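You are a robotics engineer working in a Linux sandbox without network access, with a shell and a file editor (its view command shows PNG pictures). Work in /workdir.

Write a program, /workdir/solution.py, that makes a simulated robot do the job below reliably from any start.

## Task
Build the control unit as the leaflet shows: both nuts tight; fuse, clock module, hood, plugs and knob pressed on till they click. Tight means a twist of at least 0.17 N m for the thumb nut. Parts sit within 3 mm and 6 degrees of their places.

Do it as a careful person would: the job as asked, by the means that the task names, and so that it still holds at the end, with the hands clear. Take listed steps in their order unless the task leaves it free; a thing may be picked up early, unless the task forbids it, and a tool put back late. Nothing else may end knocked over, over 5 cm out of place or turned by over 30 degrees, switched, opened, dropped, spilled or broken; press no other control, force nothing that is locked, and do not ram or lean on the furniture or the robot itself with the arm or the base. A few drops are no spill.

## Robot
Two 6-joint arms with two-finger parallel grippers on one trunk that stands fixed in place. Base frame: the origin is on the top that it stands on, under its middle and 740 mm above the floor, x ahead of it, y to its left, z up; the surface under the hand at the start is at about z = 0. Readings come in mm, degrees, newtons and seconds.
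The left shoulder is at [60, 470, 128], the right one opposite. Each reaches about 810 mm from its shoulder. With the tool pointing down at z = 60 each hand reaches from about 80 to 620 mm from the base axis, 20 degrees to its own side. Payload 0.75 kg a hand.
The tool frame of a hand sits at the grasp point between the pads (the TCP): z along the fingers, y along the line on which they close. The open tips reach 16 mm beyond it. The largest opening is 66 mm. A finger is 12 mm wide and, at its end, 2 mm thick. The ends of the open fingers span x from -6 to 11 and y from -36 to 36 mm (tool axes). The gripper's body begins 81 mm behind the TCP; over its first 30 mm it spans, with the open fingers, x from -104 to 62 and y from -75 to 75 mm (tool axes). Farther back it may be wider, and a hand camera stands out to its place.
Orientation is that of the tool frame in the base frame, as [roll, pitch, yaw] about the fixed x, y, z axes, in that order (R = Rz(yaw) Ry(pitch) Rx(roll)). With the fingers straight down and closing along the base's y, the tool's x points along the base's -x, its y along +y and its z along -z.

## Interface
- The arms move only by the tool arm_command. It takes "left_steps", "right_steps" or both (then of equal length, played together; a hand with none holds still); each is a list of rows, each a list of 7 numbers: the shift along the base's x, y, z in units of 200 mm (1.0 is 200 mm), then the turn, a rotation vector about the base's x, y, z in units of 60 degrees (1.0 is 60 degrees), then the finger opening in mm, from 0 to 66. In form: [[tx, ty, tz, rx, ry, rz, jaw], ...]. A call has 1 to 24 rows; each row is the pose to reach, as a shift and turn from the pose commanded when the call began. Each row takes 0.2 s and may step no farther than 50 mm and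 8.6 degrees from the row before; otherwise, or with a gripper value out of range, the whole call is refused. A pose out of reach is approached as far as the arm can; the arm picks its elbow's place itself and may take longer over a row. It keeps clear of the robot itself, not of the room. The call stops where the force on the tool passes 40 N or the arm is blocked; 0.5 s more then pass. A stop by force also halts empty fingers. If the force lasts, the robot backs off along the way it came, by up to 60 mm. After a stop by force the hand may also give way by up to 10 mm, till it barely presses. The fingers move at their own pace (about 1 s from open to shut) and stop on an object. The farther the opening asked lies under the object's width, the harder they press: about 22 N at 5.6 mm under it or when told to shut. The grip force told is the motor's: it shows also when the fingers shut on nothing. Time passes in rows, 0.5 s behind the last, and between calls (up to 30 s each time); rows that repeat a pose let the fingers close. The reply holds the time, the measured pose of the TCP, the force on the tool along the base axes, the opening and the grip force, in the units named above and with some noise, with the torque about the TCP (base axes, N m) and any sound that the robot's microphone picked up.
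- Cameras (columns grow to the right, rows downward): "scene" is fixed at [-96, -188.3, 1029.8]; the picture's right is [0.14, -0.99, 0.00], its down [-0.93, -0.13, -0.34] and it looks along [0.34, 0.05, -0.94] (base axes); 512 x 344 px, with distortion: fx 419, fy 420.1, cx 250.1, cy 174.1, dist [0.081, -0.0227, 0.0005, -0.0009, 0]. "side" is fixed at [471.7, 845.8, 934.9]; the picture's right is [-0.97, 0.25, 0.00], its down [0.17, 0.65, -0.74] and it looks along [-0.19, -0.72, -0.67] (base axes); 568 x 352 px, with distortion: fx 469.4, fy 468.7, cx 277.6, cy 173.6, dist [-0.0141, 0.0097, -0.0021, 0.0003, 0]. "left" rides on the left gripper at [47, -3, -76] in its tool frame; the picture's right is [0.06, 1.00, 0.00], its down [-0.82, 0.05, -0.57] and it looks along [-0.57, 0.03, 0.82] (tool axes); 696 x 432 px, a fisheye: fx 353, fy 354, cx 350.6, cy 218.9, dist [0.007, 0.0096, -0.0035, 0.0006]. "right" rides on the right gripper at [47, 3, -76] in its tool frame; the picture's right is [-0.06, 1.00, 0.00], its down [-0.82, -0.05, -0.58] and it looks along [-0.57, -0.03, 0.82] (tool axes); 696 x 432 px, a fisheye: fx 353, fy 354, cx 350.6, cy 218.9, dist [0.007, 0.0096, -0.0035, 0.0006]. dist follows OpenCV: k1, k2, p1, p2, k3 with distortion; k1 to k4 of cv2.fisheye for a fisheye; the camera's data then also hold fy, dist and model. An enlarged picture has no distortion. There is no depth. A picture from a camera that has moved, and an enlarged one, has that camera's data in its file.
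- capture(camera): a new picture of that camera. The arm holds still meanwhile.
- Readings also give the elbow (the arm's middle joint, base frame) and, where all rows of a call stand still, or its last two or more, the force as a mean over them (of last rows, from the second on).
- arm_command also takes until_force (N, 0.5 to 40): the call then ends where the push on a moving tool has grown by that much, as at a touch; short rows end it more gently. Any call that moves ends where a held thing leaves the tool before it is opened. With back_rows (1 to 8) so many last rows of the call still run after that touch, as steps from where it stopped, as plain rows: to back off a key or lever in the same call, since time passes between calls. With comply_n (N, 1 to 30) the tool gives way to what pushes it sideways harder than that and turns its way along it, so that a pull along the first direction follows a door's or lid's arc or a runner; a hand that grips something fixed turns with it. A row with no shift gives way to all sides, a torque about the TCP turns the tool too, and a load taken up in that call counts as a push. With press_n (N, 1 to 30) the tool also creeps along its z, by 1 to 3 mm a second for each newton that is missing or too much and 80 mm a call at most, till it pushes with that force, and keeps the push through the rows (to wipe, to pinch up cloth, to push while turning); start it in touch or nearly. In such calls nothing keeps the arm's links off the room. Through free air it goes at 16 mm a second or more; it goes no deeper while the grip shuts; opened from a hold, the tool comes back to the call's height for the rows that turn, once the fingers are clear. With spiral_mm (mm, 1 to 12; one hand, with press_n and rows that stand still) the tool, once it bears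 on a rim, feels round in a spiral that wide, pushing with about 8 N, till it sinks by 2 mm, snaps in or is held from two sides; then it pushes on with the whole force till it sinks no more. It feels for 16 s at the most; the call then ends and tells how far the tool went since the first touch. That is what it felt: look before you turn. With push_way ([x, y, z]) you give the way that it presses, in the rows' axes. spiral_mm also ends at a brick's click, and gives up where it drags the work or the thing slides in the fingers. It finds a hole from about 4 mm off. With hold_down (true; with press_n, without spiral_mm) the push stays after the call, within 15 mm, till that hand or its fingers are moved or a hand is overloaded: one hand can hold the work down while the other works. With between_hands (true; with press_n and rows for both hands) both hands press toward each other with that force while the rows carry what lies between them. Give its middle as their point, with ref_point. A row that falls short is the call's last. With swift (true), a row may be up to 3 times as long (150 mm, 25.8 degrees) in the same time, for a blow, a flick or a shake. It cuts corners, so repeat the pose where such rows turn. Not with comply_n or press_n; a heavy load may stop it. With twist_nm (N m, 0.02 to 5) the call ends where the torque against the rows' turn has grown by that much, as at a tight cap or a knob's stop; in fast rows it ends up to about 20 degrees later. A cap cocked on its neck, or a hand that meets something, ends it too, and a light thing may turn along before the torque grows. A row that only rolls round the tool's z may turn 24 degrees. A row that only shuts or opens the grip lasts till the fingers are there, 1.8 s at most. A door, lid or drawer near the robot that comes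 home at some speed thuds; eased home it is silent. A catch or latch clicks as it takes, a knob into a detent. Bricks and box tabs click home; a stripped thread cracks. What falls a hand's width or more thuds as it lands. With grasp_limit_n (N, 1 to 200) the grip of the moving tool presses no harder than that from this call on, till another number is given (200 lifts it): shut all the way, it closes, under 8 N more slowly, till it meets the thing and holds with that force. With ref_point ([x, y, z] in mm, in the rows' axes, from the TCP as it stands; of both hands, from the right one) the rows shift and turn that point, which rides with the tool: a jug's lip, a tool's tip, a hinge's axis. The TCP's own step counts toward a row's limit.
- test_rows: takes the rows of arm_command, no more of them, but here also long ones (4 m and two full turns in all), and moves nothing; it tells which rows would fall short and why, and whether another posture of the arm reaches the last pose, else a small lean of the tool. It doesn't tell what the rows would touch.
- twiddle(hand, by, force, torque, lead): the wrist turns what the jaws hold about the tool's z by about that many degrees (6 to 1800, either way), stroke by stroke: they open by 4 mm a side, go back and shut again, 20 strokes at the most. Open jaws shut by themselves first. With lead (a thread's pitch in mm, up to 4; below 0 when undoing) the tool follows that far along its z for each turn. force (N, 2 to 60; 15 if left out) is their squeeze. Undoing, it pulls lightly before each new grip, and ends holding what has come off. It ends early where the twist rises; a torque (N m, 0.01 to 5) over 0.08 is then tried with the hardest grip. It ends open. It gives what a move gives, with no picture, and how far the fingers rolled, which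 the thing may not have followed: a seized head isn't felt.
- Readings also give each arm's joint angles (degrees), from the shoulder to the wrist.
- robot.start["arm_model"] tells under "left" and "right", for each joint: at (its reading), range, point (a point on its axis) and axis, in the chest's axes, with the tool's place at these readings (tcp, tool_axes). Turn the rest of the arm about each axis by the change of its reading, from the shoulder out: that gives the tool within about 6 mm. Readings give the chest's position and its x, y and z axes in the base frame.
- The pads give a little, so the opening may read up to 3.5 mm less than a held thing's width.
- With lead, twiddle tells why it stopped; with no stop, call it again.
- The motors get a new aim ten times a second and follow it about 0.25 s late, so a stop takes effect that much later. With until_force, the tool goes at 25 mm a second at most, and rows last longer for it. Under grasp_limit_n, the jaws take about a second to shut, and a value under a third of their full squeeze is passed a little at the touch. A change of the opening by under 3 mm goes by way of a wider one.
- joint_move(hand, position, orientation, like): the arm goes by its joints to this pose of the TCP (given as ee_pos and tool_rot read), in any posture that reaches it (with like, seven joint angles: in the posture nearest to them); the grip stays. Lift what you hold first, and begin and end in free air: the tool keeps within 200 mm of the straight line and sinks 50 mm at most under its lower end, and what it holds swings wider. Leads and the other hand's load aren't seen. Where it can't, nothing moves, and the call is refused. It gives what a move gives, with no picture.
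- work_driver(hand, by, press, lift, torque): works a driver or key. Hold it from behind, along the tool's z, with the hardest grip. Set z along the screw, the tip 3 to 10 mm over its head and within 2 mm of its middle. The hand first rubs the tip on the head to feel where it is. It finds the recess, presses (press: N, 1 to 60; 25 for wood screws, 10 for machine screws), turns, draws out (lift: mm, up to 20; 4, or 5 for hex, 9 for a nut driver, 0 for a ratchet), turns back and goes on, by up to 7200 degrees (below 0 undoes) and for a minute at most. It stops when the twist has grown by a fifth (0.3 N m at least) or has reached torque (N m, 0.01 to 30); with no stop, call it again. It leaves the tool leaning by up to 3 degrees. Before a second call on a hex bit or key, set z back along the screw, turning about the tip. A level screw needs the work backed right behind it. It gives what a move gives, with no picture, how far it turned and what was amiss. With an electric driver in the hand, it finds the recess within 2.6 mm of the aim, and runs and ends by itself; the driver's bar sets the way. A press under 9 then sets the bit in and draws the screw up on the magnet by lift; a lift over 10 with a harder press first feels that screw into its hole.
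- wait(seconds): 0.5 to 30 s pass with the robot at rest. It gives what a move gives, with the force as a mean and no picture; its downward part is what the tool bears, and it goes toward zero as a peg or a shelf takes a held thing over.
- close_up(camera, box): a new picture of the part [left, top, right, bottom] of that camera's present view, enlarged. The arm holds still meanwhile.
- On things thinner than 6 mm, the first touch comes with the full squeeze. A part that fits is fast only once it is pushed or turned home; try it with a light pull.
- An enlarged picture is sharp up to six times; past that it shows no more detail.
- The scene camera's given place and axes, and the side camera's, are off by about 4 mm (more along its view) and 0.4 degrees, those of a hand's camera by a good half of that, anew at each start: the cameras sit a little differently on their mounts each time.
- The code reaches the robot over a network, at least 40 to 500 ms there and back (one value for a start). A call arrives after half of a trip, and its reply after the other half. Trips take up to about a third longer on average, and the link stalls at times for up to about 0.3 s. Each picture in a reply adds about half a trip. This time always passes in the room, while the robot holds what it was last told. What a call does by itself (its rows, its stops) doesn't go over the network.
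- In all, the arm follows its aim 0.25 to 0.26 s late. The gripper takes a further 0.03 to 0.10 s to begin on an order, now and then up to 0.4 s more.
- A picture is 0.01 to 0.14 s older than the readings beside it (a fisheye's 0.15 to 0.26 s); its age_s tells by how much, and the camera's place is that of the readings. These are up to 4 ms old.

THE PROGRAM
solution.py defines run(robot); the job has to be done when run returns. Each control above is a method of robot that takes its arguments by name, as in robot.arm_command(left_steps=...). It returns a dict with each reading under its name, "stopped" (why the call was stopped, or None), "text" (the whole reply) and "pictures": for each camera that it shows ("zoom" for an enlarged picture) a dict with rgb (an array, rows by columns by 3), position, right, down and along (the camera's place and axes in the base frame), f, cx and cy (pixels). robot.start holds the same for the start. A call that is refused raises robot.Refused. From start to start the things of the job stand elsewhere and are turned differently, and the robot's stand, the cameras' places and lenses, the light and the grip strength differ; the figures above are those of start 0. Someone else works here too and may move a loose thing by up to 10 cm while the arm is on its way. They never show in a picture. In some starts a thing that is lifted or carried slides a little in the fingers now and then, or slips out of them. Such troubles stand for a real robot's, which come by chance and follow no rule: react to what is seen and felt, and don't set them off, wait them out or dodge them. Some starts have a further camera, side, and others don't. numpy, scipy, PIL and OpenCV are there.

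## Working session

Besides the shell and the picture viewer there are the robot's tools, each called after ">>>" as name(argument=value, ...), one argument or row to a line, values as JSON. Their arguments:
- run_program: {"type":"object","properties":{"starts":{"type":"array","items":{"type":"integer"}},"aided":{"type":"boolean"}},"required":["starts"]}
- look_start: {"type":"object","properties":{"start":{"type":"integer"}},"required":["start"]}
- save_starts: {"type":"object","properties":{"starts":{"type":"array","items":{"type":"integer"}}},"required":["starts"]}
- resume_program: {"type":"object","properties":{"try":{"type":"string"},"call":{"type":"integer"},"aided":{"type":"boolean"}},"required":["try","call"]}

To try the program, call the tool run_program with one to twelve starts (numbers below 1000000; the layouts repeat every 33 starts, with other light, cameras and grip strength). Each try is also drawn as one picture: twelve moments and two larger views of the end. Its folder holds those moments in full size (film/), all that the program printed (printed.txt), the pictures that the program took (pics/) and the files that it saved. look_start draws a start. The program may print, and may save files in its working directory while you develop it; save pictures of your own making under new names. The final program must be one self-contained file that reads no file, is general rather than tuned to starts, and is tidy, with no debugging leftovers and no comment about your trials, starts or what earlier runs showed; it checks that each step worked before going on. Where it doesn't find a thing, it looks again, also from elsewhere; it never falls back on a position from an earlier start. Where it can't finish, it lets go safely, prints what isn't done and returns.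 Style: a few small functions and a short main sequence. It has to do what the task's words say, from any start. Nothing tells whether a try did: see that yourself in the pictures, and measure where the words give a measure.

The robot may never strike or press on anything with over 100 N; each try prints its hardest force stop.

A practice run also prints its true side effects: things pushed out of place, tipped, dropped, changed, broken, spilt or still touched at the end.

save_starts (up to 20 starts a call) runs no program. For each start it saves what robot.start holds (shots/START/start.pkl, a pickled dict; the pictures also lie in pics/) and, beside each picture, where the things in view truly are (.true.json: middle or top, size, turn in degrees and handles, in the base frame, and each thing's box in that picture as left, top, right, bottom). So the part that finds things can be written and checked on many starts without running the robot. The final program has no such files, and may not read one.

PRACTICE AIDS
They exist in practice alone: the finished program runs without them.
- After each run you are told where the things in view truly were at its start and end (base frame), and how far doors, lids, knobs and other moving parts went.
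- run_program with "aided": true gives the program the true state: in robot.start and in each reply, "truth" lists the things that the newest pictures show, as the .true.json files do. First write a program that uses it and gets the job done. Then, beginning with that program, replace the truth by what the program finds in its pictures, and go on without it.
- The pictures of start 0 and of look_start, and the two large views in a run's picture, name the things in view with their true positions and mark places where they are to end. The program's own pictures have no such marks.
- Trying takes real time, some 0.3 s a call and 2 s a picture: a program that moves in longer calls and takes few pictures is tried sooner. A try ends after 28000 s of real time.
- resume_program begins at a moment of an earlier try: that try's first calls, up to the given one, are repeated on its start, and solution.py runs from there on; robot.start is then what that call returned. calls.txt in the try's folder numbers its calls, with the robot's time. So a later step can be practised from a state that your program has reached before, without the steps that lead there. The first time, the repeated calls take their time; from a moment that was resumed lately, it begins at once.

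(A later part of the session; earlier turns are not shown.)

```bash
cd /workdir; ls; ls src dev data; wc -l src/*.py dev/*.py
```

```text
bak
data
data_old
dev
pics
runs
shots
solution.py
src
start0
data:
dims.pkl
errors0.pkl
errors1.pkl
errors10.pkl
errors11.pkl
errors14.pkl
errors16.pkl
errors17.pkl
errors2.pkl
errors3.pkl
errors4.pkl
errors5.pkl
errors6.pkl
errors7.pkl
errors9.pkl
fits.pkl
found0.pkl
found11.pkl
found16.pkl
found4.pkl
found6.pkl
found7.pkl
odd0.pkl
odd1.pkl
odd10.pkl
odd11.pkl
odd14.pkl
odd16.pkl
odd17.pkl
odd2.pkl
odd3.pkl
odd4.pkl
odd5.pkl
odd6.pkl
odd7.pkl
odd9.pkl
survey0.pkl
survey1.pkl
survey10.pkl
survey11.pkl
survey14.pkl
survey16.pkl
survey17.pkl
survey2.pkl
survey3.pkl
survey4.pkl
survey5.pkl
survey6.pkl
survey7.pkl
survey9.pkl
true0.pkl
true1.pkl
true10.pkl
true11.pkl
true14.pkl
true16.pkl
true17.pkl
true2.pkl
true3.pkl
true4.pkl
true5.pkl
true6.pkl
true7.pkl
true9.pkl

dev:
D.py
S.py
__pycache__
ba.py
ed.py
fit1.py
fit2.py
fit3.py
kin.py
mont.py
show.py
sol_steps1.py
t_cal.py
t_cal2.py
t_col.py
t_dims.py
t_find.py
t_fit.py
t_fit2.py
t_fit3.py
t_grip.py
t_jl.py
t_jr.py
t_meas.py
t_mot.py
t_ortho.py
t_ov.py
t_plan.py
t_recal.py
t_scale.py
t_survey.py
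t_true.py
t_wall.py
xl.py

src:
a_geometry.py
b_shapes.py
c_parts.py
d_views.py
e_fitting.py
e_search.py
f_arms.py
g_calibration.py
h_survey.py
i_planning.py
j_bench.py
k_handling.py
    97 src/a_geometry.py
   168 src/b_shapes.py
    59 src/c_parts.py
    58 src/d_views.py
   101 src/e_fitting.py
   121 src/e_search.py
   141 src/f_arms.py
    63 src/g_calibration.py
    31 src/h_survey.py
   142 src/i_planning.py
    89 src/j_bench.py
    49 src/k_handling.py
    62 dev/D.py
    17 dev/S.py
    74 dev/ba.py
     4 dev/ed.py
    23 dev/fit1.py
    18 dev/fit2.py
    28 dev/fit3.py
    29 dev/kin.py
    13 dev/mont.py
     8 dev/show.py
    40 dev/sol_steps1.py
    44 dev/t_cal.py
    56 dev/t_cal2.py
    19 dev/t_col.py
    57 dev/t_dims.py
    28 dev/t_find.py
    23 dev/t_fit.py
    15 dev/t_fit2.py
    19 dev/t_fit3.py
    14 dev/t_grip.py
    11 dev/t_jl.py
    18 dev/t_jr.py
    15 dev/t_meas.py
     5 dev/t_mot.py
    17 dev/t_ortho.py
    17 dev/t_ov.py
    16 dev/t_plan.py
    10 dev/t_recal.py
    14 dev/t_scale.py
    36 dev/t_survey.py
    23 dev/t_true.py
    13 dev/t_wall.py
    48 dev/xl.py
  1953 total
```

```bash
cd /workdir; cat src/a_geometry.py src/b_shapes.py src/c_parts.py src/d_views.py
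```

```text
"""Builds the control unit shown on the leaflet.

Lengths are in mm and angles in degrees. A pose is a 4 x 4 matrix in the base frame.
"""
import functools
import itertools
from dataclasses import dataclass, field

import cv2
import numpy as np
from scipy.spatial.transform import Rotation

# ---------------------------------------------------------------- geometry

X, Y, Z = np.eye(3)
DOWN = np.diag([-1.0, 1.0, -1.0, 1.0])


def unit(v):
    return v / np.maximum(np.linalg.norm(v, axis=-1, keepdims=True), 1e-9)


def shift(*offset):
    pose = np.eye(4)
    pose[:3, 3] = offset
    return pose


def turn(rotvec):
    pose = np.tile(np.eye(4), np.shape(rotvec)[:-1] + (1, 1))
    pose[..., :3, :3] = Rotation.from_rotvec(rotvec, degrees=True).as_matrix()
    return pose


def rotvec(pose):
    return Rotation.from_matrix(pose[:3, :3]).as_rotvec(degrees=True)


def inverse(pose):
    return np.linalg.inv(pose)


def apply(pose, points):
    return np.asarray(points) @ pose[:3, :3].T + pose[:3, 3]


def nudged(pose, step):
    """The pose shifted by step[:3] and turned about its own origin by step[3:], in base axes."""
    moved = turn(step[3:]) @ pose
    moved[:3, 3] = pose[:3, 3] + step[:3]
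    return moved


def gap(start, end):
    """The step that takes one pose to the other."""
    return np.r_[end[:3, 3] - start[:3, 3], rotvec(end[:3, :3] @ start[:3, :3].T)]


def raised(pose, height):
    return shift(0, 0, height) @ pose


def angle(a, b):
    return np.degrees(np.arccos(np.clip(unit(a) @ unit(b), -1, 1)))


def align(a, b):
    """The least turn that takes one direction to the other."""
    return turn(angle(a, b) * unit(np.cross(a, b + 1e-6 * X + 1e-7 * Z * (a[0] != 0))))


def wrap(degrees):
    return (degrees + 180) % 360 - 180


# ---------------------------------------------------------------- kinematics

JOINT_RANGE = np.array([[-175, 175], [-104, 70], [24, 178], [-175, 175], [15, 126], [-175, 175]])
UPPER_ARM, FOREARM, HAND = np.array([60.0, 0, 300]), 300.0, 199.7


def forward(shoulder, q):
    """The tool's pose at the joint angles q."""
    return (shift(*shoulder) @ turn(Z * q[0]) @ turn(Y * q[1]) @ shift(*UPPER_ARM) @ turn(Y * q[2])
            @ shift(0, 0, FOREARM) @ turn(Z * q[3]) @ turn(Y * q[4]) @ turn(Z * q[5]) @ shift(0, 0, HAND))


def joints(shoulder, pose):
    """The joint angles (elbow up) that give a pose, or a stack of poses, or that come nearest."""
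    x, y, z = (pose[..., :3, 3] - HAND * pose[..., :3, 2] - shoulder).T
    upper, crank = np.linalg.norm(UPPER_ARM), np.arctan2(UPPER_ARM[0], UPPER_ARM[2])
    bend = np.arccos(np.clip((x ** 2 + y ** 2 + z ** 2 - upper ** 2 - FOREARM ** 2) / (2 * upper * FOREARM), -1, 0.98))
    slope = np.arctan2(np.hypot(x, y), z) - np.arctan2(FOREARM * np.sin(bend), upper + FOREARM * np.cos(bend))
    waist = np.arctan2(y, x)
    r = (turn(-np.degrees(slope + bend)[..., None] * Y) @ turn(-np.degrees(waist)[..., None] * Z) @ pose).T
    wrist = np.arctan2(r[2, 1], r[2, 0]), np.arccos(np.clip(r[2, 2], -1, 1)), np.arctan2(r[1, 2], -r[0, 2])
    return np.degrees([waist, slope - crank, bend + crank, *wrist]).T


# ---------------------------------------------------------------- shapes

SKIN = 0.03


def prism(colour, outline, z, taper=(0, 0)):
    """A convex block. The taper draws its lower outline in along x and y, or, below zero, its upper one."""
    middle, taper = outline.mean(0), np.array(taper)
    inward = (middle - outline) / (np.ptp(outline, axis=0) / 2)
    return (colour, np.insert(outline + inward * np.maximum(taper, 0), 2, z[0], axis=1),
            np.insert(outline + inward * np.maximum(-taper, 0), 2, z[1], axis=1))


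def box(colour, x, y, length, width, *z, **taper):
    """With a single z it is a flat mark on a face."""
    corners = np.array([[-1, -1], [1, -1], [1, 1], [-1, 1]]) * [length / 2, width / 2]
    return prism(colour, corners + [x, y], z if len(z) == 2 else (z[0], z[0] + 0.1), **taper)


def disc(colour, x, y, diameter, *z, **taper):
    around = np.linspace(0, 2 * np.pi, 20, endpoint=False)
    corners = 0.506 * diameter * np.c_[np.cos(around), np.sin(around)]
    return prism(colour, corners + [x, y], z if len(z) == 2 else (z[0], z[0] + 0.1), **taper)


class Solid:
    """Convex blocks, kept as the planes that bound them."""

    def __init__(self, blocks):
        self.blocks, planes = blocks, []
        for _, low, high in blocks:
            sides = unit(np.cross(np.roll(low + high, -1, axis=0) - low - high, high - low))
            normals = np.vstack([-Z, Z, sides])
            planes.append(np.c_[normals, (normals * np.vstack([low[0], high[0], low])).sum(1)])
        self.firsts = np.cumsum([0] + [len(p) for p in planes[:-1]])
        self.normals, self.levels = np.vstack(planes)[:, :3], np.vstack(planes)[:, 3]
        self.corners = np.vstack([outline for block in blocks for outline in block[1:]])
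        self.centre, self.size = (self.corners.min(0) + self.corners.max(0)) / 2, np.ptp(self.corners, axis=0)
        self.radius = np.linalg.norm(self.corners - self.centre, axis=1).max()

    def hides(self, points, eye):
        near = np.linalg.norm(np.cross(self.centre - eye, unit(points - eye)), axis=1) < self.radius
        start = (self.normals @ points[near].T - self.levels[:, None] + SKIN).astype(np.float32)
        end = (self.normals @ eye - self.levels + SKIN).astype(np.float32)[:, None]
        crossing = start / (start - end + 1e-9)
        enters = np.maximum.reduceat(np.where(start > 0, np.where(end > 0, 2, crossing), 0), self.firsts)
        leaves = np.minimum.reduceat(np.where(end > 0, crossing, 1), self.firsts)
        near[near] = (enters < leaves).any(0)
        return near


@dataclass
class Spots:
    """Points of a shape, each with the faces that meet there; along is zero for a point within a face."""
    points: np.ndarray
    along: np.ndarray
    faces: np.ndarray
    colours: np.ndarray

    def __getitem__(self, chosen):
        return Spots(self.points[chosen], self.along[chosen], self.faces[chosen], self.colours[chosen])


class Shape(Solid):
    """A solid with spots on its edges and faces, by which it is found in pictures."""

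    def __init__(self, *blocks, spacing=1.0):
        super().__init__(blocks)
        self.spacing, self.random = spacing, np.random.default_rng(0)
        self.edges, self.faces = self._spread(self._edge_spots), self._spread(self._face_spots)

    def _spread(self, spots_of):
        rows = [(*spot, list(COLOURS).index(colour)) for (colour, low, high), first in zip(self.blocks, self.firsts)
                for spot in spots_of(low, high, first)]
        return Spots(*map(np.array, zip(*rows)))[self.random.permutation(len(rows))]

    def _edge_spots(self, low, high, first):
        for i in range(len(low)):
            side, before, after = first + 2 + i, first + 2 + (i - 1) % len(low), (i + 1) % len(low)
            edges = [(high[i], high[after], first + 1), (low[i], low[after], first), (low[i], high[i], before)]
            for a, b, other in edges[:3 if high[0, 2] - low[0, 2] > 0.2 else 1]:
                count = max(1, round(np.linalg.norm(b - a) / self.spacing))
                yield from ((a + (b - a) * (k + 0.5) / count, unit(b - a), (side, other)) for k in range(count))

    def _face_spots(self, low, high, first):
        sides = [np.array([low[i - 1], low[i], high[i], high[i - 1]]) for i in [*range(1, len(low)), 0]]
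        for face, outline in enumerate([low, high, *sides], first):
            for b, c in zip(outline[1:], outline[2:]):
                area = np.linalg.norm(np.cross(b - outline[0], c - outline[0])) / 2
                for weights in self.random.dirichlet([1, 1, 1], int(area / (1.5 * self.spacing) ** 2 + self.random.random())):
                    yield weights @ [outline[0], b, c], np.zeros(3), (face, face)

    def in_sight(self, spots, eye, limit):
        """Up to so many of the spots, seen from the eye. A round wall shows an edge only at its outline."""
        normals = self.normals[spots.faces]
        facing = np.einsum('nfk,nk->nf', normals, unit(eye - spots.points))
        smooth = (normals[:, 0] * normals[:, 1]).sum(1) > 0.93
        on_edge = np.where(smooth, facing[:, 0] * facing[:, 1] < 0, facing.max(1) > 0)
        on_face = facing[:, 0] > 0.15 + 0.85 * (np.arange(len(facing)) * 0.618 % 1)
        spots = spots[np.flatnonzero(on_edge if spots is self.edges else on_face)[:limit]]
        return spots[~self.hides(spots.points, eye)]


@dataclass(eq=False)
class Thing:
    """A shape at a pose."""
    shape: Solid
    pose: np.ndarray
    kind: str = ''

    def at(self, pose):
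        return Thing(self.shape, pose, self.kind)

    @property
    def centre(self):
        return apply(self.pose, self.shape.centre)

    @property
    def corners(self):
        return apply(self.pose, self.shape.corners)

    def own(self, points):
        """The points in the thing's own axes."""
        return (points - self.pose[:3, 3]) @ self.pose[:3, :3]

    def relief(self):
        """The corner of a grid of whole mm under the thing, and the height of its top at each point of that."""
        low, high = np.floor(self.corners.min(0)).astype(int), np.ceil(self.corners.max(0)).astype(int)
        grid = np.stack(np.mgrid[low[0]:high[0] + 1, low[1]:high[1] + 1, 0:1], -1)[:, :, 0]
        slopes = self.shape.normals @ self.pose[2, :3] + 1e-7
        heights = np.float32((self.shape.levels - self.own(grid) @ self.shape.normals.T) / slopes)
        tops = np.minimum.reduceat(np.where(slopes > 0, heights, np.inf), self.shape.firsts, axis=2)
        bottoms = np.maximum.reduceat(np.where(slopes < 0, heights, -np.inf), self.shape.firsts, axis=2)
        return low[:2], np.where(tops > bottoms, tops, -np.inf).max(2)

    def hides(self, points, eye):
        return self.shape.hides(self.own(points), self.own(eye))


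@functools.cache
def hand(opening, inner):
    """The gripper in its tool frame, with the room that its fingers sweep in closing to the inner width."""
    levels = [(-72, -28, 29, 6, 27.5), (-50, -28, 29, 5.3, 27.5), (-31, -21, 20, 3.8, 23.3), (0, -8.5, 12.3, 1.3, 9), (15.5, -1.6, 8.4, 0, 1.7)]
    blocks = [box('any', 0, 0, 50, 158, -104, -69), box('any', 42, 0, 48, 30, -100, -74, taper=(-9, 0)),
              box('any', -66, 0, 96, 54, -135, -93, taper=(-14, 0)), box('any', 0, 0, 70, 70, -225, -96)]
    for side in (-1, 1):
        outlines = []
        for z, back, front, inside, outside in levels:
            near, far = sorted([side * (inner / 2 + inside), side * (opening / 2 + outside)])
            outlines.append(np.array([[back, near, z], [front, near, z], [front, far, z], [back, far, z]]))
        blocks += [('any', low, high) for low, high in zip(outlines, outlines[1:])]
    return Solid(blocks)


@functools.cache
def hand_points(opening, inner):
    """Points all over the gripper, closer together at the fingertips."""
    points = []
    for _, low, high in hand(opening, inner).blocks:
        corners = np.array([low, high])[:, [[0, 1], [3, 2]]]
        steps = [np.linspace(0, 1, 2 + int(size / (1.5 if high[0, 2] > 0 else 5))) for size in np.ptp(corners, axis=(0, 1, 2))]
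        x, y, z = (np.c_[1 - t, t] for t in steps)
        surface = np.pad(np.zeros([len(t) - 2 for t in steps], bool), 1, constant_values=True)
        points.append(np.einsum('ic,jb,ka,abcd->ijkd', x, y, z, corners)[surface])
    return np.vstack(points)


# ---------------------------------------------------------------- the parts, each in the axes it has in the finished unit

# Hue, its spread, saturation from and to, brightness from and to; the bench is grey and of brightness 1.
COLOURS = {
    'any': (0, 999, -1, 2, -1, 9), 'black': (0, 999, -1, 0.35, -1, 0.62), 'dark': (0, 999, -1, 0.35, -1, 0.8),
    'pale': (0, 999, -1, 0.3, 1.1, 9), 'cream': (40, 999, -1, 0.35, 0.8, 9),
    'red': (358, 14, 0.25, 2, 0.2, 9), 'orange': (24, 10, 0.55, 2, 0.3, 9), 'brown': (22, 14, 0.2, 0.65, 0.2, 9),
    'yellow': (45, 14, 0.25, 2, 0.5, 9), 'green': (135, 30, 0.2, 2, 0.15, 9), 'blue': (218, 16, 0.3, 2, 0.2, 9),
    'sky': (208, 16, 0.15, 0.5, 0.15, 9), 'pink': (350, 20, 0.12, 0.4, 0.3, 9),
}
POSTS = [(-62, 3), (62, 3)]


def board(colour, *components):
    rings = [disc(tint, *post, size, z) for post in POSTS for tint, size, z in [('yellow', 14.4, 1.6), ('any', 6.8, 1.65)]]
    return Shape(box(colour, 0, 0, 156, 46, 0, 1.6), *rings, *components, spacing=2)


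def plug(colour, ways):
    length = 5.08 * ways + 3.3
    marks = [box(tint, 5.08 * (way - (ways - 1) / 2), y, size, width, 26) for way in range(ways)
             for tint, y, size, width in [('black', 0, 3.3, 4.3), ('pale', -4.3, 3, 2), ('pale', 4.3, 3, 2)]]
    return Shape(box(colour, 0, 0, length, 12.6, 10.3, 26), box(colour, 0, 0, length - 3, 7.8, 2, 10.3),
                 box(colour, 0, 0, length - 3, 7.8, 0, 2, taper=(1, 1)), *marks)


SHAPES = {
    'base': Shape(box('dark', 0, 0, 170, 57.8, 0, 6.6), box('dark', 0, 0, 164, 52.6, 6.6, 10.8), box('dark', 0, 0, 7.7, 35.7, 10.8, 15),
                  box('yellow', 0, -21.5, 90, 3.3, 10.8), *[disc('dark', *post, 15.5, 10.8, 15) for post in POSTS],
                  *[disc('any', *post, 5.9, 15, 71) for post in POSTS],
                  *[disc('any', *post, 5.9, 71, 72, taper=(-0.8, -0.8)) for post in POSTS], spacing=2),
    'supply board': board('red', box('blue', -32, 3, 23.7, 21.8, 1.6, 17.5), box('black', 8, 3, 23, 8.8, 1.6, 9.4),
                          disc('any', 41, 11.5, 8.4, 1.6, 14.3), disc('any', 41, -4.5, 8.4, 1.6, 14.3), box('black', -4, -16, 9.8, 4.2, 1.6, 3)),
    'logic board': board('green', box('black', 38, 6, 15.8, 18.4, 1.6, 16.6), box('black', 4, 3, 24.8, 10.8, 1.6, 9.6),
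                         box('black', -30, 6, 17.8, 14, 1.6, 3)),
    'display board': board('blue', box('green', -15, 14, 26, 13, 1.6, 19.9), box('green', -15, 14, 21.8, 8.6, 19.9),
                           box('orange', 19, 14, 21, 13, 1.6, 19.9), box('orange', 19, 14, 16.6, 8.6, 19.9),
                           box('black', -16, -10, 31.6, 14.7, 1.6, 19.4), box('any', -16, -10, 28.2, 11.2, 19.4),
                           box('any', 19, -11, 11.8, 11.8, 1.6, 8.5), disc('any', 19, -11, 6, 8.5, 32)),
    'hood': Shape(box('cream', 0, 0, 170, 58, 0, 77), box('any', -15, 14, 28.6, 15.5, 77), box('any', 19, 14, 23.6, 15.5, 77),
                  box('any', -16, -10, 34.6, 17.5, 77), disc('any', 19, -11, 9.9, 77), spacing=2.5),
    'spacer': Shape(disc('cream', 0, 0, 14, 0, 22), disc('any', 0, 0, 7, 22), disc('any', 0, 0, 7, -0.1, 0.15)),
    'nut': Shape(disc('black', 0, 0, 23.8, 5, 13), disc('black', 0, 0, 13.7, 0, 5), disc('black', 0, 0, 7.2, 13),
                 disc('black', 0, 0, 7.2, -0.1, 0.15)),
    'knob': Shape(disc('black', 0, 0, 21.7, 0, 16), disc('pale', 0, 0, 15.8, 16), disc('black', 0, 0, 7, -0.1, 0.15)),
    'fuse': Shape(box('red', 0, 0, 18.7, 4.8, 7, 19), *[box('any', x, 0, 5, 1.2, 2, 7) for x in (-4.65, 4.65)],
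                  *[box('any', x, 0, 5, 1.2, 0.4, 2, taper=(1.2, 0.3)) for x in (-4.65, 4.65)]),
    'clock module': Shape(box('brown', 0, 0, 23.4, 13.5, 6.8, 18.5), box('black', 0, 0, 17.8, 4.4, 1.5, 6.8),
                          box('black', 0, 0, 17.8, 4.4, 0, 1.5, taper=(1, 1))),
    'green plug': plug('green', 4),
    'orange plug': plug('orange', 3),
    'tray': Shape(box('sky', 0, 0, 226, 140, 0, 14), spacing=3),
    'foam': Shape(box('pink', 0, 0, 228, 60, 0, 12), box('black', 95, 0, 18, 36, 12, 32), box('pale', 32, 0, 13, 29, 12, 28),
                  disc('black', -30, 0, 20, 12, 22), disc('any', -88, 0, 16, 12, 37), spacing=3),
    'rack': Shape(box('dark', 0, 0, 208, 130, 0, 3), *[box('dark', 0, y, 208, 8, 3, 13) for y in (-48, 48)], spacing=3),
    'leaflet': Shape(('any', box('any', 0, 2, 415, 4, 0)[1], box('any', 0, 152, 415, 4, 260)[1]), spacing=7),
}


# ---------------------------------------------------------------- cameras

LENS_SIZE = np.array([696, 432])
FISHEYE_OFFSET = 0.75  # pixels by which a whole picture lies beside the enlarged ones


class View:
    """A hand camera's picture with the pose that it was truly taken from."""

    def __init__(self, picture, pose):
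        self.rgb, self.pose, self.blurred = picture['rgb'], pose, {}
        self.focal = np.array([picture['f'], picture.get('fy', picture['f'])])
        self.dist = picture['dist'] if picture.get('model') == 'fisheye' else None
        self.centre = np.array([picture['cx'], picture['cy']]) - (0 if self.dist is None else FISHEYE_OFFSET)

    @property
    def eye(self):
        return self.pose[:3, 3]

    def _stretch(self, theta):
        return 1 + sum(k * theta ** (2 * i + 2) for i, k in enumerate(self.dist))

    def pixels(self, points):
        p = (np.asarray(points) - self.eye) @ self.pose[:3, :3]
        if self.dist is None:
            return p[..., :2] / np.maximum(p[..., 2:], 1e-3) * self.focal + self.centre
        theta = np.minimum(np.arctan2(np.linalg.norm(p[..., :2], axis=-1, keepdims=True), p[..., 2:]), 1.5)
        return unit(p[..., :2]) * theta * self._stretch(theta) * self.focal + self.centre

    def shows(self, points):
        pixels = self.pixels(points)
        return np.all((pixels > 4) & (pixels < np.array(self.rgb.shape[1::-1]) - 5), axis=-1)

    def tones(self, pixels, blur):
        """The colours at a table of pixels, as multiples of the bench's grey."""
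        level = int(2 * np.log2(max(blur, 0.7) / 0.7))
        if level not in self.blurred:
            self.blurred[level] = cv2.GaussianBlur(self.rgb, (0, 0), 0.7 * 2 ** (level / 2))
        colours = cv2.remap(self.blurred[level], pixels.astype(np.float32), None, cv2.INTER_LINEAR, borderMode=cv2.BORDER_REPLICATE)
        return colours / np.float32(self.arm.grey)

    def rays(self, pixels):
        """Directions in the camera's own axes."""
        xy = (np.asarray(pixels, float) - self.centre) / self.focal
        if self.dist is None:
            return unit(np.c_[xy, np.ones(len(xy))])
        theta = radius = np.linalg.norm(xy, axis=-1, keepdims=True)
        for _ in range(6):
            theta = radius / self._stretch(theta)
        return np.c_[unit(xy) * np.sin(theta), np.cos(theta)]


def picture_axes(picture):
    axes = np.eye(4)
    axes[:3, :3] = Rotation.from_matrix(np.c_[picture['right'], picture['down'], picture['along']]).as_matrix()
    return axes
```

```bash
cd /workdir; cat src/e_fitting.py src/e_search.py src/f_arms.py
```

```text
# ---------------------------------------------------------------- fitting a shape to pictures

def likeness(tones, colours):
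    """From 0 to 1, how well the tones agree with the colours, given by their numbers."""
    hue, saturation, value = np.moveaxis(cv2.cvtColor(tones, cv2.COLOR_RGB2HSV), -1, 0)
    middle, spread, dull, vivid, dim, bright = np.moveaxis(np.float32(list(COLOURS.values()))[colours], -1, 0)
    margins = [(spread - abs(wrap(hue - middle))) / 8, (saturation - dull) / 0.12, (vivid - saturation) / 0.12,
               (value - dim) / 0.3, (bright - value) / 0.4]
    return np.clip(0.5 + np.min(margins, axis=0), 0, 1)


def seen(thing, spots, view, cover, limit=700):
    """Those of the thing's spots that the view shows, and where they are."""
    spots = thing.shape.in_sight(spots, thing.own(view.eye), limit)
    points = apply(thing.pose, spots.points)
    free = view.shows(points)
    for other in [view.fingers, *cover]:
        if other is not thing:
            free[free] = ~other.hides(points[free], view.eye)
    return spots[free], points[free]


def outward(thing, spots, eye):
    """For spots on edges, the direction across the edge and across the line of sight, away from their block."""
    across = unit(np.cross(spots.along, thing.own(eye) - spots.points))
    side = np.sign((across * thing.shape.normals[spots.faces].sum(1)).sum(1) + 1e-9)
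    return across * side[:, None] @ thing.pose[:3, :3].T


def edge_offsets(view, spots, points, across, reach):
    """Looks across each edge for steps of colour: their offsets in mm, their strengths, and the width of a step."""
    start = view.pixels(points)
    way = view.pixels(points + 0.1 * across) * 10 - start * 10
    scale = np.median(np.linalg.norm(way, axis=1))
    step = max(reach / 12, 0.6 / scale)
    offsets = step * np.arange(-int(reach / step) - 4, int(reach / step) + 5)
    tones = view.tones(start[:, None] + offsets[:, None] * way[:, None], 0.8 * step * scale)
    shades = np.log(tones + 0.15)
    change = np.linalg.norm(shades[:, 2:] - shades[:, :-2], axis=2)
    before, peak, after = change[:, 1:-3], change[:, 2:-2], change[:, 3:-1]
    exact = offsets[3:-3] + step * 0.5 * (before - after) / np.minimum(before + after - 2 * peak, -1e-6)
    own = likeness(np.ascontiguousarray(tones[:, :-6]), spots.colours[:, None])
    strength = ((peak > before) & (peak >= after)) * peak ** 2 / (peak ** 2 + 0.12 ** 2) * (0.4 + 0.6 * own)
    return np.clip(exact, -99, 99), strength, step


def fit(things, views, reach, cover=(), spread=(10, 10, 10, 15, 15, 15), axes=np.eye(4)):
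    """The things, moved as one so that their edges meet those in the views, from up to reach mm away.

    The spread tells how far they may be off, in the given axes. All views but the last may be a little off too.
    """
    pivot, moved = shift(*things[0].centre), things
    frame = np.kron(np.eye(2), axes[:3, :3])
    trust = np.diag(np.full(6 + 2 * len(views), 0.5 ** -2))
    trust[:6, :6], trust[-2:, -2:] = frame @ np.diag(np.array(spread, float) ** -2) @ frame.T, 1e4 * np.eye(2)
    state = np.zeros(len(trust))
    for span in np.geomspace(reach, 0.8, 2 + int(np.log2(reach))):
        rows = []
        for (i, view), thing in itertools.product(enumerate(views), moved):
            spots, points = seen(thing, thing.shape.edges, view, [*cover, *moved])
            if len(points) >= 8:
                across, slope = outward(thing, spots, view.eye), np.zeros((len(points), len(state)))
                slope[:, :6] = np.c_[across, np.radians(np.cross(points - moved[0].centre, across))]
                slope[:, 6 + 2 * i:8 + 2 * i] = across @ view.pose[:3, :2]
                slack = view.pose[:3, :2] @ state[6 + 2 * i:8 + 2 * i]
                offset, strength, step = edge_offsets(view, spots, points + slack, across, span)
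                padding = ((0, 0), (0, 30 - offset.shape[1]))
                rows.append((slope, np.pad(offset, padding), np.pad(strength, padding), np.full(len(points), step)))
        if rows:
            state += agreeing_step(*map(np.concatenate, zip(*rows)), span, trust, state)
            moved = [thing.at(nudged(pivot, state[:6]) @ inverse(pivot) @ thing.pose) for thing in things]
    return moved


def agreeing_step(slope, offsets, strengths, steps, span, trust, state):
    """The step on which most edges agree, each choosing the nearest strong one of its offsets."""
    move, rows = np.zeros(len(state)), np.arange(len(slope))
    for width in np.geomspace(0.6 * span, 0.2 * span, 6):
        width = np.maximum(width, steps)
        appeal = strengths * np.exp(-0.5 * ((offsets - (slope @ move)[:, None]) / width[:, None]) ** 2)
        best = appeal.argmax(1)
        weight = appeal[rows, best] / (3 * width) ** 2
        move = np.linalg.solve(slope.T @ (slope * weight[:, None]) + trust,
                               slope.T @ (weight * offsets[rows, best]) - trust @ state)
    return move


def agreement(thing, views, cover=()):
    """From 0 to 1, how well the views bear out the thing's edges and colours."""
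    edges, colours = [np.zeros(5)], [np.zeros(5)]
    for view in views:
        spots, points = seen(thing, thing.shape.edges, view, cover)
        if len(points) >= 8:
            offsets, strengths, step = edge_offsets(view, spots, points, outward(thing, spots, view.eye), 1.5)
            edges.append((strengths * np.exp(-0.5 * (offsets / max(0.5, 1.2 * step)) ** 2)).max(1))
        spots, points = seen(thing, thing.shape.faces, view, cover, 400)
        if len(points) >= 8:
            colours.append(likeness(view.tones(view.pixels(points)[None], 1), spots.colours)[0][spots.colours > 0])
    return np.concatenate(edges).mean() * np.concatenate(colours).mean()


# ---------------------------------------------------------------- searching for a shape

MAP_STEP = 2
MAP = np.stack(np.meshgrid(np.arange(-20, 680, MAP_STEP), np.arange(-680, 440, MAP_STEP), [0.0], indexing='ij'), -1)[:, :, 0]
ROUND = ('spacer', 'nut', 'knob')


def from_above(views, height):
    """The bench at that height, put together from the steepest views of each place."""
    total, weights = 0, 1e-9
    coarse = MAP[2::5, 2::5] + Z * height
    for view in views:
        hidden = view.fingers.hides(coarse.reshape(-1, 3), view.eye).reshape(coarse.shape[:2])
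        free = cv2.erode(np.float32(view.shows(coarse) & ~hidden), None)
        weight = cv2.resize(free * np.float32(unit(view.eye - coarse)[..., 2].clip(0, 1) ** 10), MAP.shape[1::-1])[..., None]
        total, weights = total + weight * view.tones(view.pixels(MAP + Z * height), 1), weights + weight
    return np.where(weights > 1e-3, total / weights, 1).astype(np.float32)


def patches(kind, tones, allowed):
    """Places and headings where the bench shows a patch of the thing's size and colour, the likeliest first."""
    shape = SHAPES[kind]
    small = shape.radius < 30
    colour = shape.blocks[0][0]
    likely = 1 - tones.max(2) if colour == 'black' else likeness(tones, list(COLOURS).index('pale' if colour == 'cream' else colour))
    half = np.full(2, 0.3 * shape.size.max()) if small else shape.size[:2] / 2
    reach = int((np.hypot(*half) + 16) / MAP_STEP)
    cells = MAP_STEP * np.stack(np.mgrid[-reach:reach + 1, -reach:reach + 1], -1)
    headings, scores = [0] if small else range(0, 180, 5), []
    for heading in headings:
        outside = np.linalg.norm(cells, axis=2) - half[0] if small else (abs(cells @ turn(Z * heading)[:2, :2]) - half).max(2)
        inner, ring = outside < 0, (outside > 6) & (outside < 12)
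        scores.append(cv2.filter2D(likely, -1, np.float32(inner / inner.sum() - 0.7 * ring / ring.sum())))
    score = np.max(scores, axis=0) * allowed
    peaks = np.argwhere((score == cv2.dilate(score, np.ones((7, 7) if small else (25, 25)))) & (score > 0.06))
    return [(MAP[i, j], headings[np.argmax([s[i, j] for s in scores])]) for i, j in sorted(peaks, key=lambda p: -score[tuple(p)])]


def attitudes(kind, heading=0, thorough=False):
    """The ways in which the thing may lie."""
    if SHAPES[kind].radius > 30:
        leans = itertools.product((-20, -10, 0, 10, 20), (-9, 0, 9)) if 'board' in kind else [(0, 0)]
        return [turn(Z * (heading + back)) @ turn([roll, pitch, 0]) for roll, pitch in leans for back in (0, 180)]
    if kind in ROUND:
        tilts = range(0, 91 if kind == 'spacer' else 181, 18) if thorough or kind != 'spacer' else (0, 90)
        return [turn(Z * way) @ turn(X * tilt) for tilt in tilts
                for way in np.linspace(0, 360, int(18 * np.sin(np.radians(tilt))) + 1, endpoint=False)]
    rests = [(0, 0, 0), (90, 0, 0), (0, 90, 0), (180, 0, 0)]
    if thorough:
        rests += [turn_ for tilt in (30, 60, 120) for turn_ in [(tilt, 0, 0), (0, tilt, 0)]] + [rotvec(turn(Y * lean) @ turn(X * 90)) for lean in (-35, 35)]
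    return [turn(Z * way) @ turn(np.array(rest, float)) for rest in rests for way in range(0, 180 if rest[0] in (0, 180) and not rest[1] else 360, 15)]


class Cutout:
    """A square of a view around a place, with maps of its edges in six directions and of the shape's colours."""
    HALF = 52

    def __init__(self, view, place, scale, colours):
        self.view, self.place, self.scale, self.eye = view, place, scale, view.eye
        self.along = unit(place - self.eye)
        right = unit(np.cross(view.pose[:3, 1], self.along))
        self.axes = np.array([right, np.cross(self.along, right)])
        pixels = view.pixels(place + scale * np.stack(np.mgrid[-self.HALF:self.HALF, -self.HALF:self.HALF], -1) @ self.axes)
        tones = view.tones(pixels, 0.5 * np.linalg.norm(pixels[self.HALF, self.HALF] - pixels[self.HALF, self.HALF + 1]))
        slopes = np.gradient(np.log(tones + 0.15), axis=(0, 1))
        edges = [np.linalg.norm(np.cos(a) * slopes[0] + np.sin(a) * slopes[1], axis=2) for a in np.arange(6) * np.pi / 6]
        edges = [e ** 4 / (np.max(edges, axis=0) ** 2 + 1e-6) / (np.max(edges, axis=0) ** 2 + 0.08 ** 2) for e in edges]
        self.edges = np.array([cv2.blur(cv2.dilate(np.float32(e), None), (2, 2)) for e in edges])
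        self.colours = np.array([cv2.blur(likeness(tones, c), (3, 3)) if c in colours else tones[..., 0] for c in range(len(COLOURS))])

    def read(self, maps, layers, points, shifts):
        """For each shift of the points, the sum of what the maps hold under them."""
        rays = points - self.eye
        cells = (rays * ((self.place - self.eye) @ self.along / (rays @ self.along))[:, None]) @ self.axes.T / self.scale + self.HALF
        strides = [2 * self.HALF, 1]
        index = (np.rint(cells) @ strides + layers * maps[0].size).astype(int)
        return maps.take(index + (np.rint(shifts @ self.axes.T / self.scale) @ strides).astype(int)[:, None], mode='clip').sum(1)


def search(kind, views, place, turns, heights, cover=(), keep=5):
    """Tries the thing at the turns and heights around a place; gives the best agreement and its pose."""
    shape = SHAPES[kind]
    scale = max(0.65, shape.radius / 36)
    steps = 2.5 * scale * np.arange(-3, 4)
    shifts = np.array(list(itertools.product(steps, steps, heights)))
    cutouts = [Cutout(view, place + Z * (shape.size[2] / 2 + np.mean(heights)), scale, set(shape.faces.colours)) for view in views]
    tried = []
    for turned in turns:
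        pose = shift(*place) @ turned @ shift(*-shape.centre)
        pose = raised(pose, place[2] - apply(pose, shape.corners)[:, 2].min())
        sums, counts = np.zeros((2, len(shifts))), np.full((2, 1), 5)
        for cutout in cutouts:
            eye = apply(inverse(pose), cutout.eye)
            edges, faces = shape.in_sight(shape.edges, eye, 90), shape.in_sight(shape.faces, eye, 70)
            faces = faces[faces.colours > 0]
            way = edges.along @ pose[:3, :3].T @ cutout.axes.T
            layers = np.rint(np.arctan2(way[:, 0], -way[:, 1]) * 6 / np.pi) % 6
            sums += [cutout.read(cutout.edges, layers, apply(pose, edges.points), shifts),
                     cutout.read(cutout.colours, faces.colours, apply(pose, faces.points), shifts)]
            counts += [[len(edges.points)], [len(faces.points)]]
        score = (sums / counts).prod(0)
        tried.append((score.max(), shift(*shifts[score.argmax()]) @ pose))
    things = [fit([Thing(shape, pose, kind)], views, 4 * scale, cover)[0] for _, pose in sorted(tried, key=lambda t: -t[0])[:keep]]
    return max(((agreement(thing, views, cover), thing) for thing in things), key=lambda found: found[0])


def best_views(views, place, count=5):
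    """Near and steep views that show the place, from differing sides."""
    def worth(view):
        sight = unit(view.eye - place)
        novelty = min([angle(sight, other.eye - place) for other in chosen] + [25])
        return novelty * sight[2] / np.linalg.norm(view.eye - place)

    around = place + 12 * np.array([X, Y, -X, -Y])
    chosen, views = [], [view for view in views if view.shows(around).all() and not view.fingers.hides(around, view.eye).any()]
    while views and len(chosen) < count:
        chosen.insert(0, max(views, key=worth))
        views.remove(chosen[0])
    return chosen


# ---------------------------------------------------------------- arms

FRICTION = np.array([0.2, 0.25, 0.52, 0.17, 0.22, 0.25])  # degrees by which each joint trails its aim
SHOULDER_FRICTION = np.array([0, 0.0011, 0, 0, 0, 0])  # more for each mm of reach
SIDE_LIMIT = 660  # no part of an arm goes farther to the side
STRIDE, LONGEST_ROW = np.array([44, 7.8]), np.array([49.5, 8.5])  # shift and turn


def strides(start, end, stride):
    return (np.linalg.norm(gap(start, end).reshape(2, 3), axis=1) / stride).max()


class Trouble(Exception):
    """A step did not work."""


class Arm:
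    """One arm with its camera. Poses going in and out are true ones, not readings."""

    def __init__(self, robot, side):
        self.robot, self.side, self.reply = robot, side, robot.start
        self.shoulder = np.array(robot.start['arm_model'][side]['point'][1]) + [0, 0, robot.start['chest position'][2]]
        self.lens = robot.start['pictures'][side]
        self.mount = shift(47, 2.8 if side == 'right' else -2.8, -75.8)
        self.mount[:3, :3] = (inverse(self.reading) @ picture_axes(self.lens))[:3, :3]
        self.errors, self.ways, self.jaw = np.zeros(15), np.zeros(6), 66
        self.take_bearings()

    def read(self, name):
        return self.reply[f'{self.side}_{name}']

    @property
    def reading(self):
        pose = shift(*self.read('ee_pos'))
        pose[:3, :3] = Rotation.from_euler('xyz', self.read('tool_rot'), degrees=True).as_matrix()
        return pose

    @property
    def pose(self):
        return self.truly(self.reading, self.errors)

    def truly(self, reading, errors):
        return forward(self.shoulder + errors[12:], joints(self.shoulder, reading) + errors[:6])

    def angles(self, pose):
        """What the joints read at a true pose."""
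        return joints(self.shoulder + self.errors[12:], pose) - self.errors[:6]

    def camera(self, reading, errors):
        return self.truly(reading, errors) @ shift(*errors[6:9]) @ self.mount @ turn(errors[9:12])

    def call(self, control, **options):
        self.reply = getattr(self.robot, control)(**options)
        return self.reply

    def aim_for(self, q):
        """The command that brings the joints to q: each is aimed ahead by what friction holds it back."""
        self.ways, self.wanted = np.clip(self.ways + (q - self.wanted) / 0.04, -1, 1), q
        reach = 300 * (np.sin(np.radians(q[1] + 11)) + np.sin(np.radians(q[1] + q[2])))
        return forward(self.shoulder, q + 0.9 * self.ways * (FRICTION + SHOULDER_FRICTION * reach))

    def take_bearings(self):
        """Counts further moves from where the free arm has come to rest."""
        if hasattr(self, 'wanted'): jlog(self)  #DBG
        self.wanted = joints(self.shoulder, self.reading)
        self.aim = self.aim_for(self.wanted)

    def play(self, aims, jaw=None, **options):
        """Sends the commands as rows; one that is too long becomes two."""
        self.jaw, poses = self.jaw if jaw is None else float(np.clip(jaw, 0, 66)), []
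        for before, aim in zip([self.aim, *aims], aims):
            parts = int(strides(before, aim, LONGEST_ROW)) + 1
            poses += [nudged(before, gap(before, aim) * (part + 1) / parts) for part in range(parts)]
        for first in range(0, len(poses), 20):
            rows = [[*map(float, gap(self.aim, pose) / np.repeat([200, 60], 3)), self.jaw] for pose in poses[first:first + 20]]
            self.call('arm_command', **{f'{self.side}_steps': rows}, **options)
            self.aim = poses[first:first + 20][-1]
            if self.reply['stopped']:
                self.take_bearings()
                raise Trouble(f'the {self.side} arm was stopped: {self.reply["stopped"]}')

    def follow(self, route, jaw=None, stride=STRIDE):
        """Runs along route(0..1), given in joint angles, with a soft start and stop."""
        poses = [forward(self.shoulder, route(t)) for t in np.linspace(0, 1, 13)]
        rows = 12 * max(strides(a, b, stride) for a, b in zip(poses, poses[1:]))
        pace = np.cumsum([0.5] + [1] * int(rows) + [0.4, 0.1])
        self.dbg = (self.wanted, self.ways, len(pace))  #DBG
        self.play([self.aim_for(route(t)) for t in pace / pace[-1]], jaw)

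    def swing(self, pose, jaw=None):
        """Goes by the joints through free air."""
        start, end = self.wanted, self.angles(pose)
        self.follow(lambda t: start + t * (end - start), jaw)
        self.take_bearings()

    def push(self, pose, jaw=None, speed=40):
        """Goes in a straight line, at so many mm a second; what stops the tool feels about 2 N for each mm that is left."""
        start = forward(self.shoulder + self.errors[12:], self.wanted + self.errors[:6])
        step = gap(start, pose)
        self.follow(lambda t: self.angles(nudged(start, t * step)), jaw, STRIDE * speed / 200)

    def slide(self, pose, jaw=None, speed=200):
        """Goes in a straight line through free air."""
        self.push(pose, jaw, speed)
        self.take_bearings()

    def grip(self, jaw, **options):
        self.play([self.aim], jaw, **options)

    def view(self, picture):
        reading = picture_axes(picture) @ inverse(self.mount)
        reading[:3, 3] = self.reading[:3, 3]
        view = View(picture, self.camera(reading, self.errors))
        view.arm, view.reading, view.jaw = self, reading, self.read('opening')
        view.fingers = Thing(Solid(hand(round(view.jaw) + 4, round(view.jaw) - 2).blocks[4:]), self.truly(reading, self.errors))
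        return view

    def snapshot(self):
        return self.view(self.robot.capture(camera=self.side)['pictures'][self.side])

    def close_up(self, points, margin=1.2):
        """An enlarged picture that takes in the points."""
        pixels = View(self.lens, self.camera(self.reading, self.errors)).pixels(points)
        middle = (pixels.min(0) + pixels.max(0)) / 2
        half = np.clip(margin * np.ptp(pixels, axis=0).max() / 2, 60, 260)
        low = np.clip(middle - half, 0, LENS_SIZE - 40)
        box = np.r_[low, np.clip(middle + half, low + 40, LENS_SIZE)]
        return self.view(self.robot.close_up(camera=self.side, box=[int(v) for v in box])['pictures']['zoom'])


def tool_pose(place, heading, pitch=0, roll=0):
    """The tool pointing down, with the camera looking toward the heading; pitch makes it look steeper."""
    return shift(*place) @ turn(Z * heading) @ turn(X * roll) @ turn(Y * pitch) @ DOWN


def reach_margin(arm, q):
    """How many degrees the joints keep from their ends, from a stretched elbow or wrist, and the elbow from the side."""
    elbow = arm.shoulder[1] + 300 * np.sin(np.radians(q[..., 1])) * np.sin(np.radians(q[..., 0]))
    return np.minimum(np.minimum(q - JOINT_RANGE[:, 0], JOINT_RANGE[:, 1] - q).min(-1), (SIDE_LIMIT - 30 - abs(elbow)) / 4)
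```

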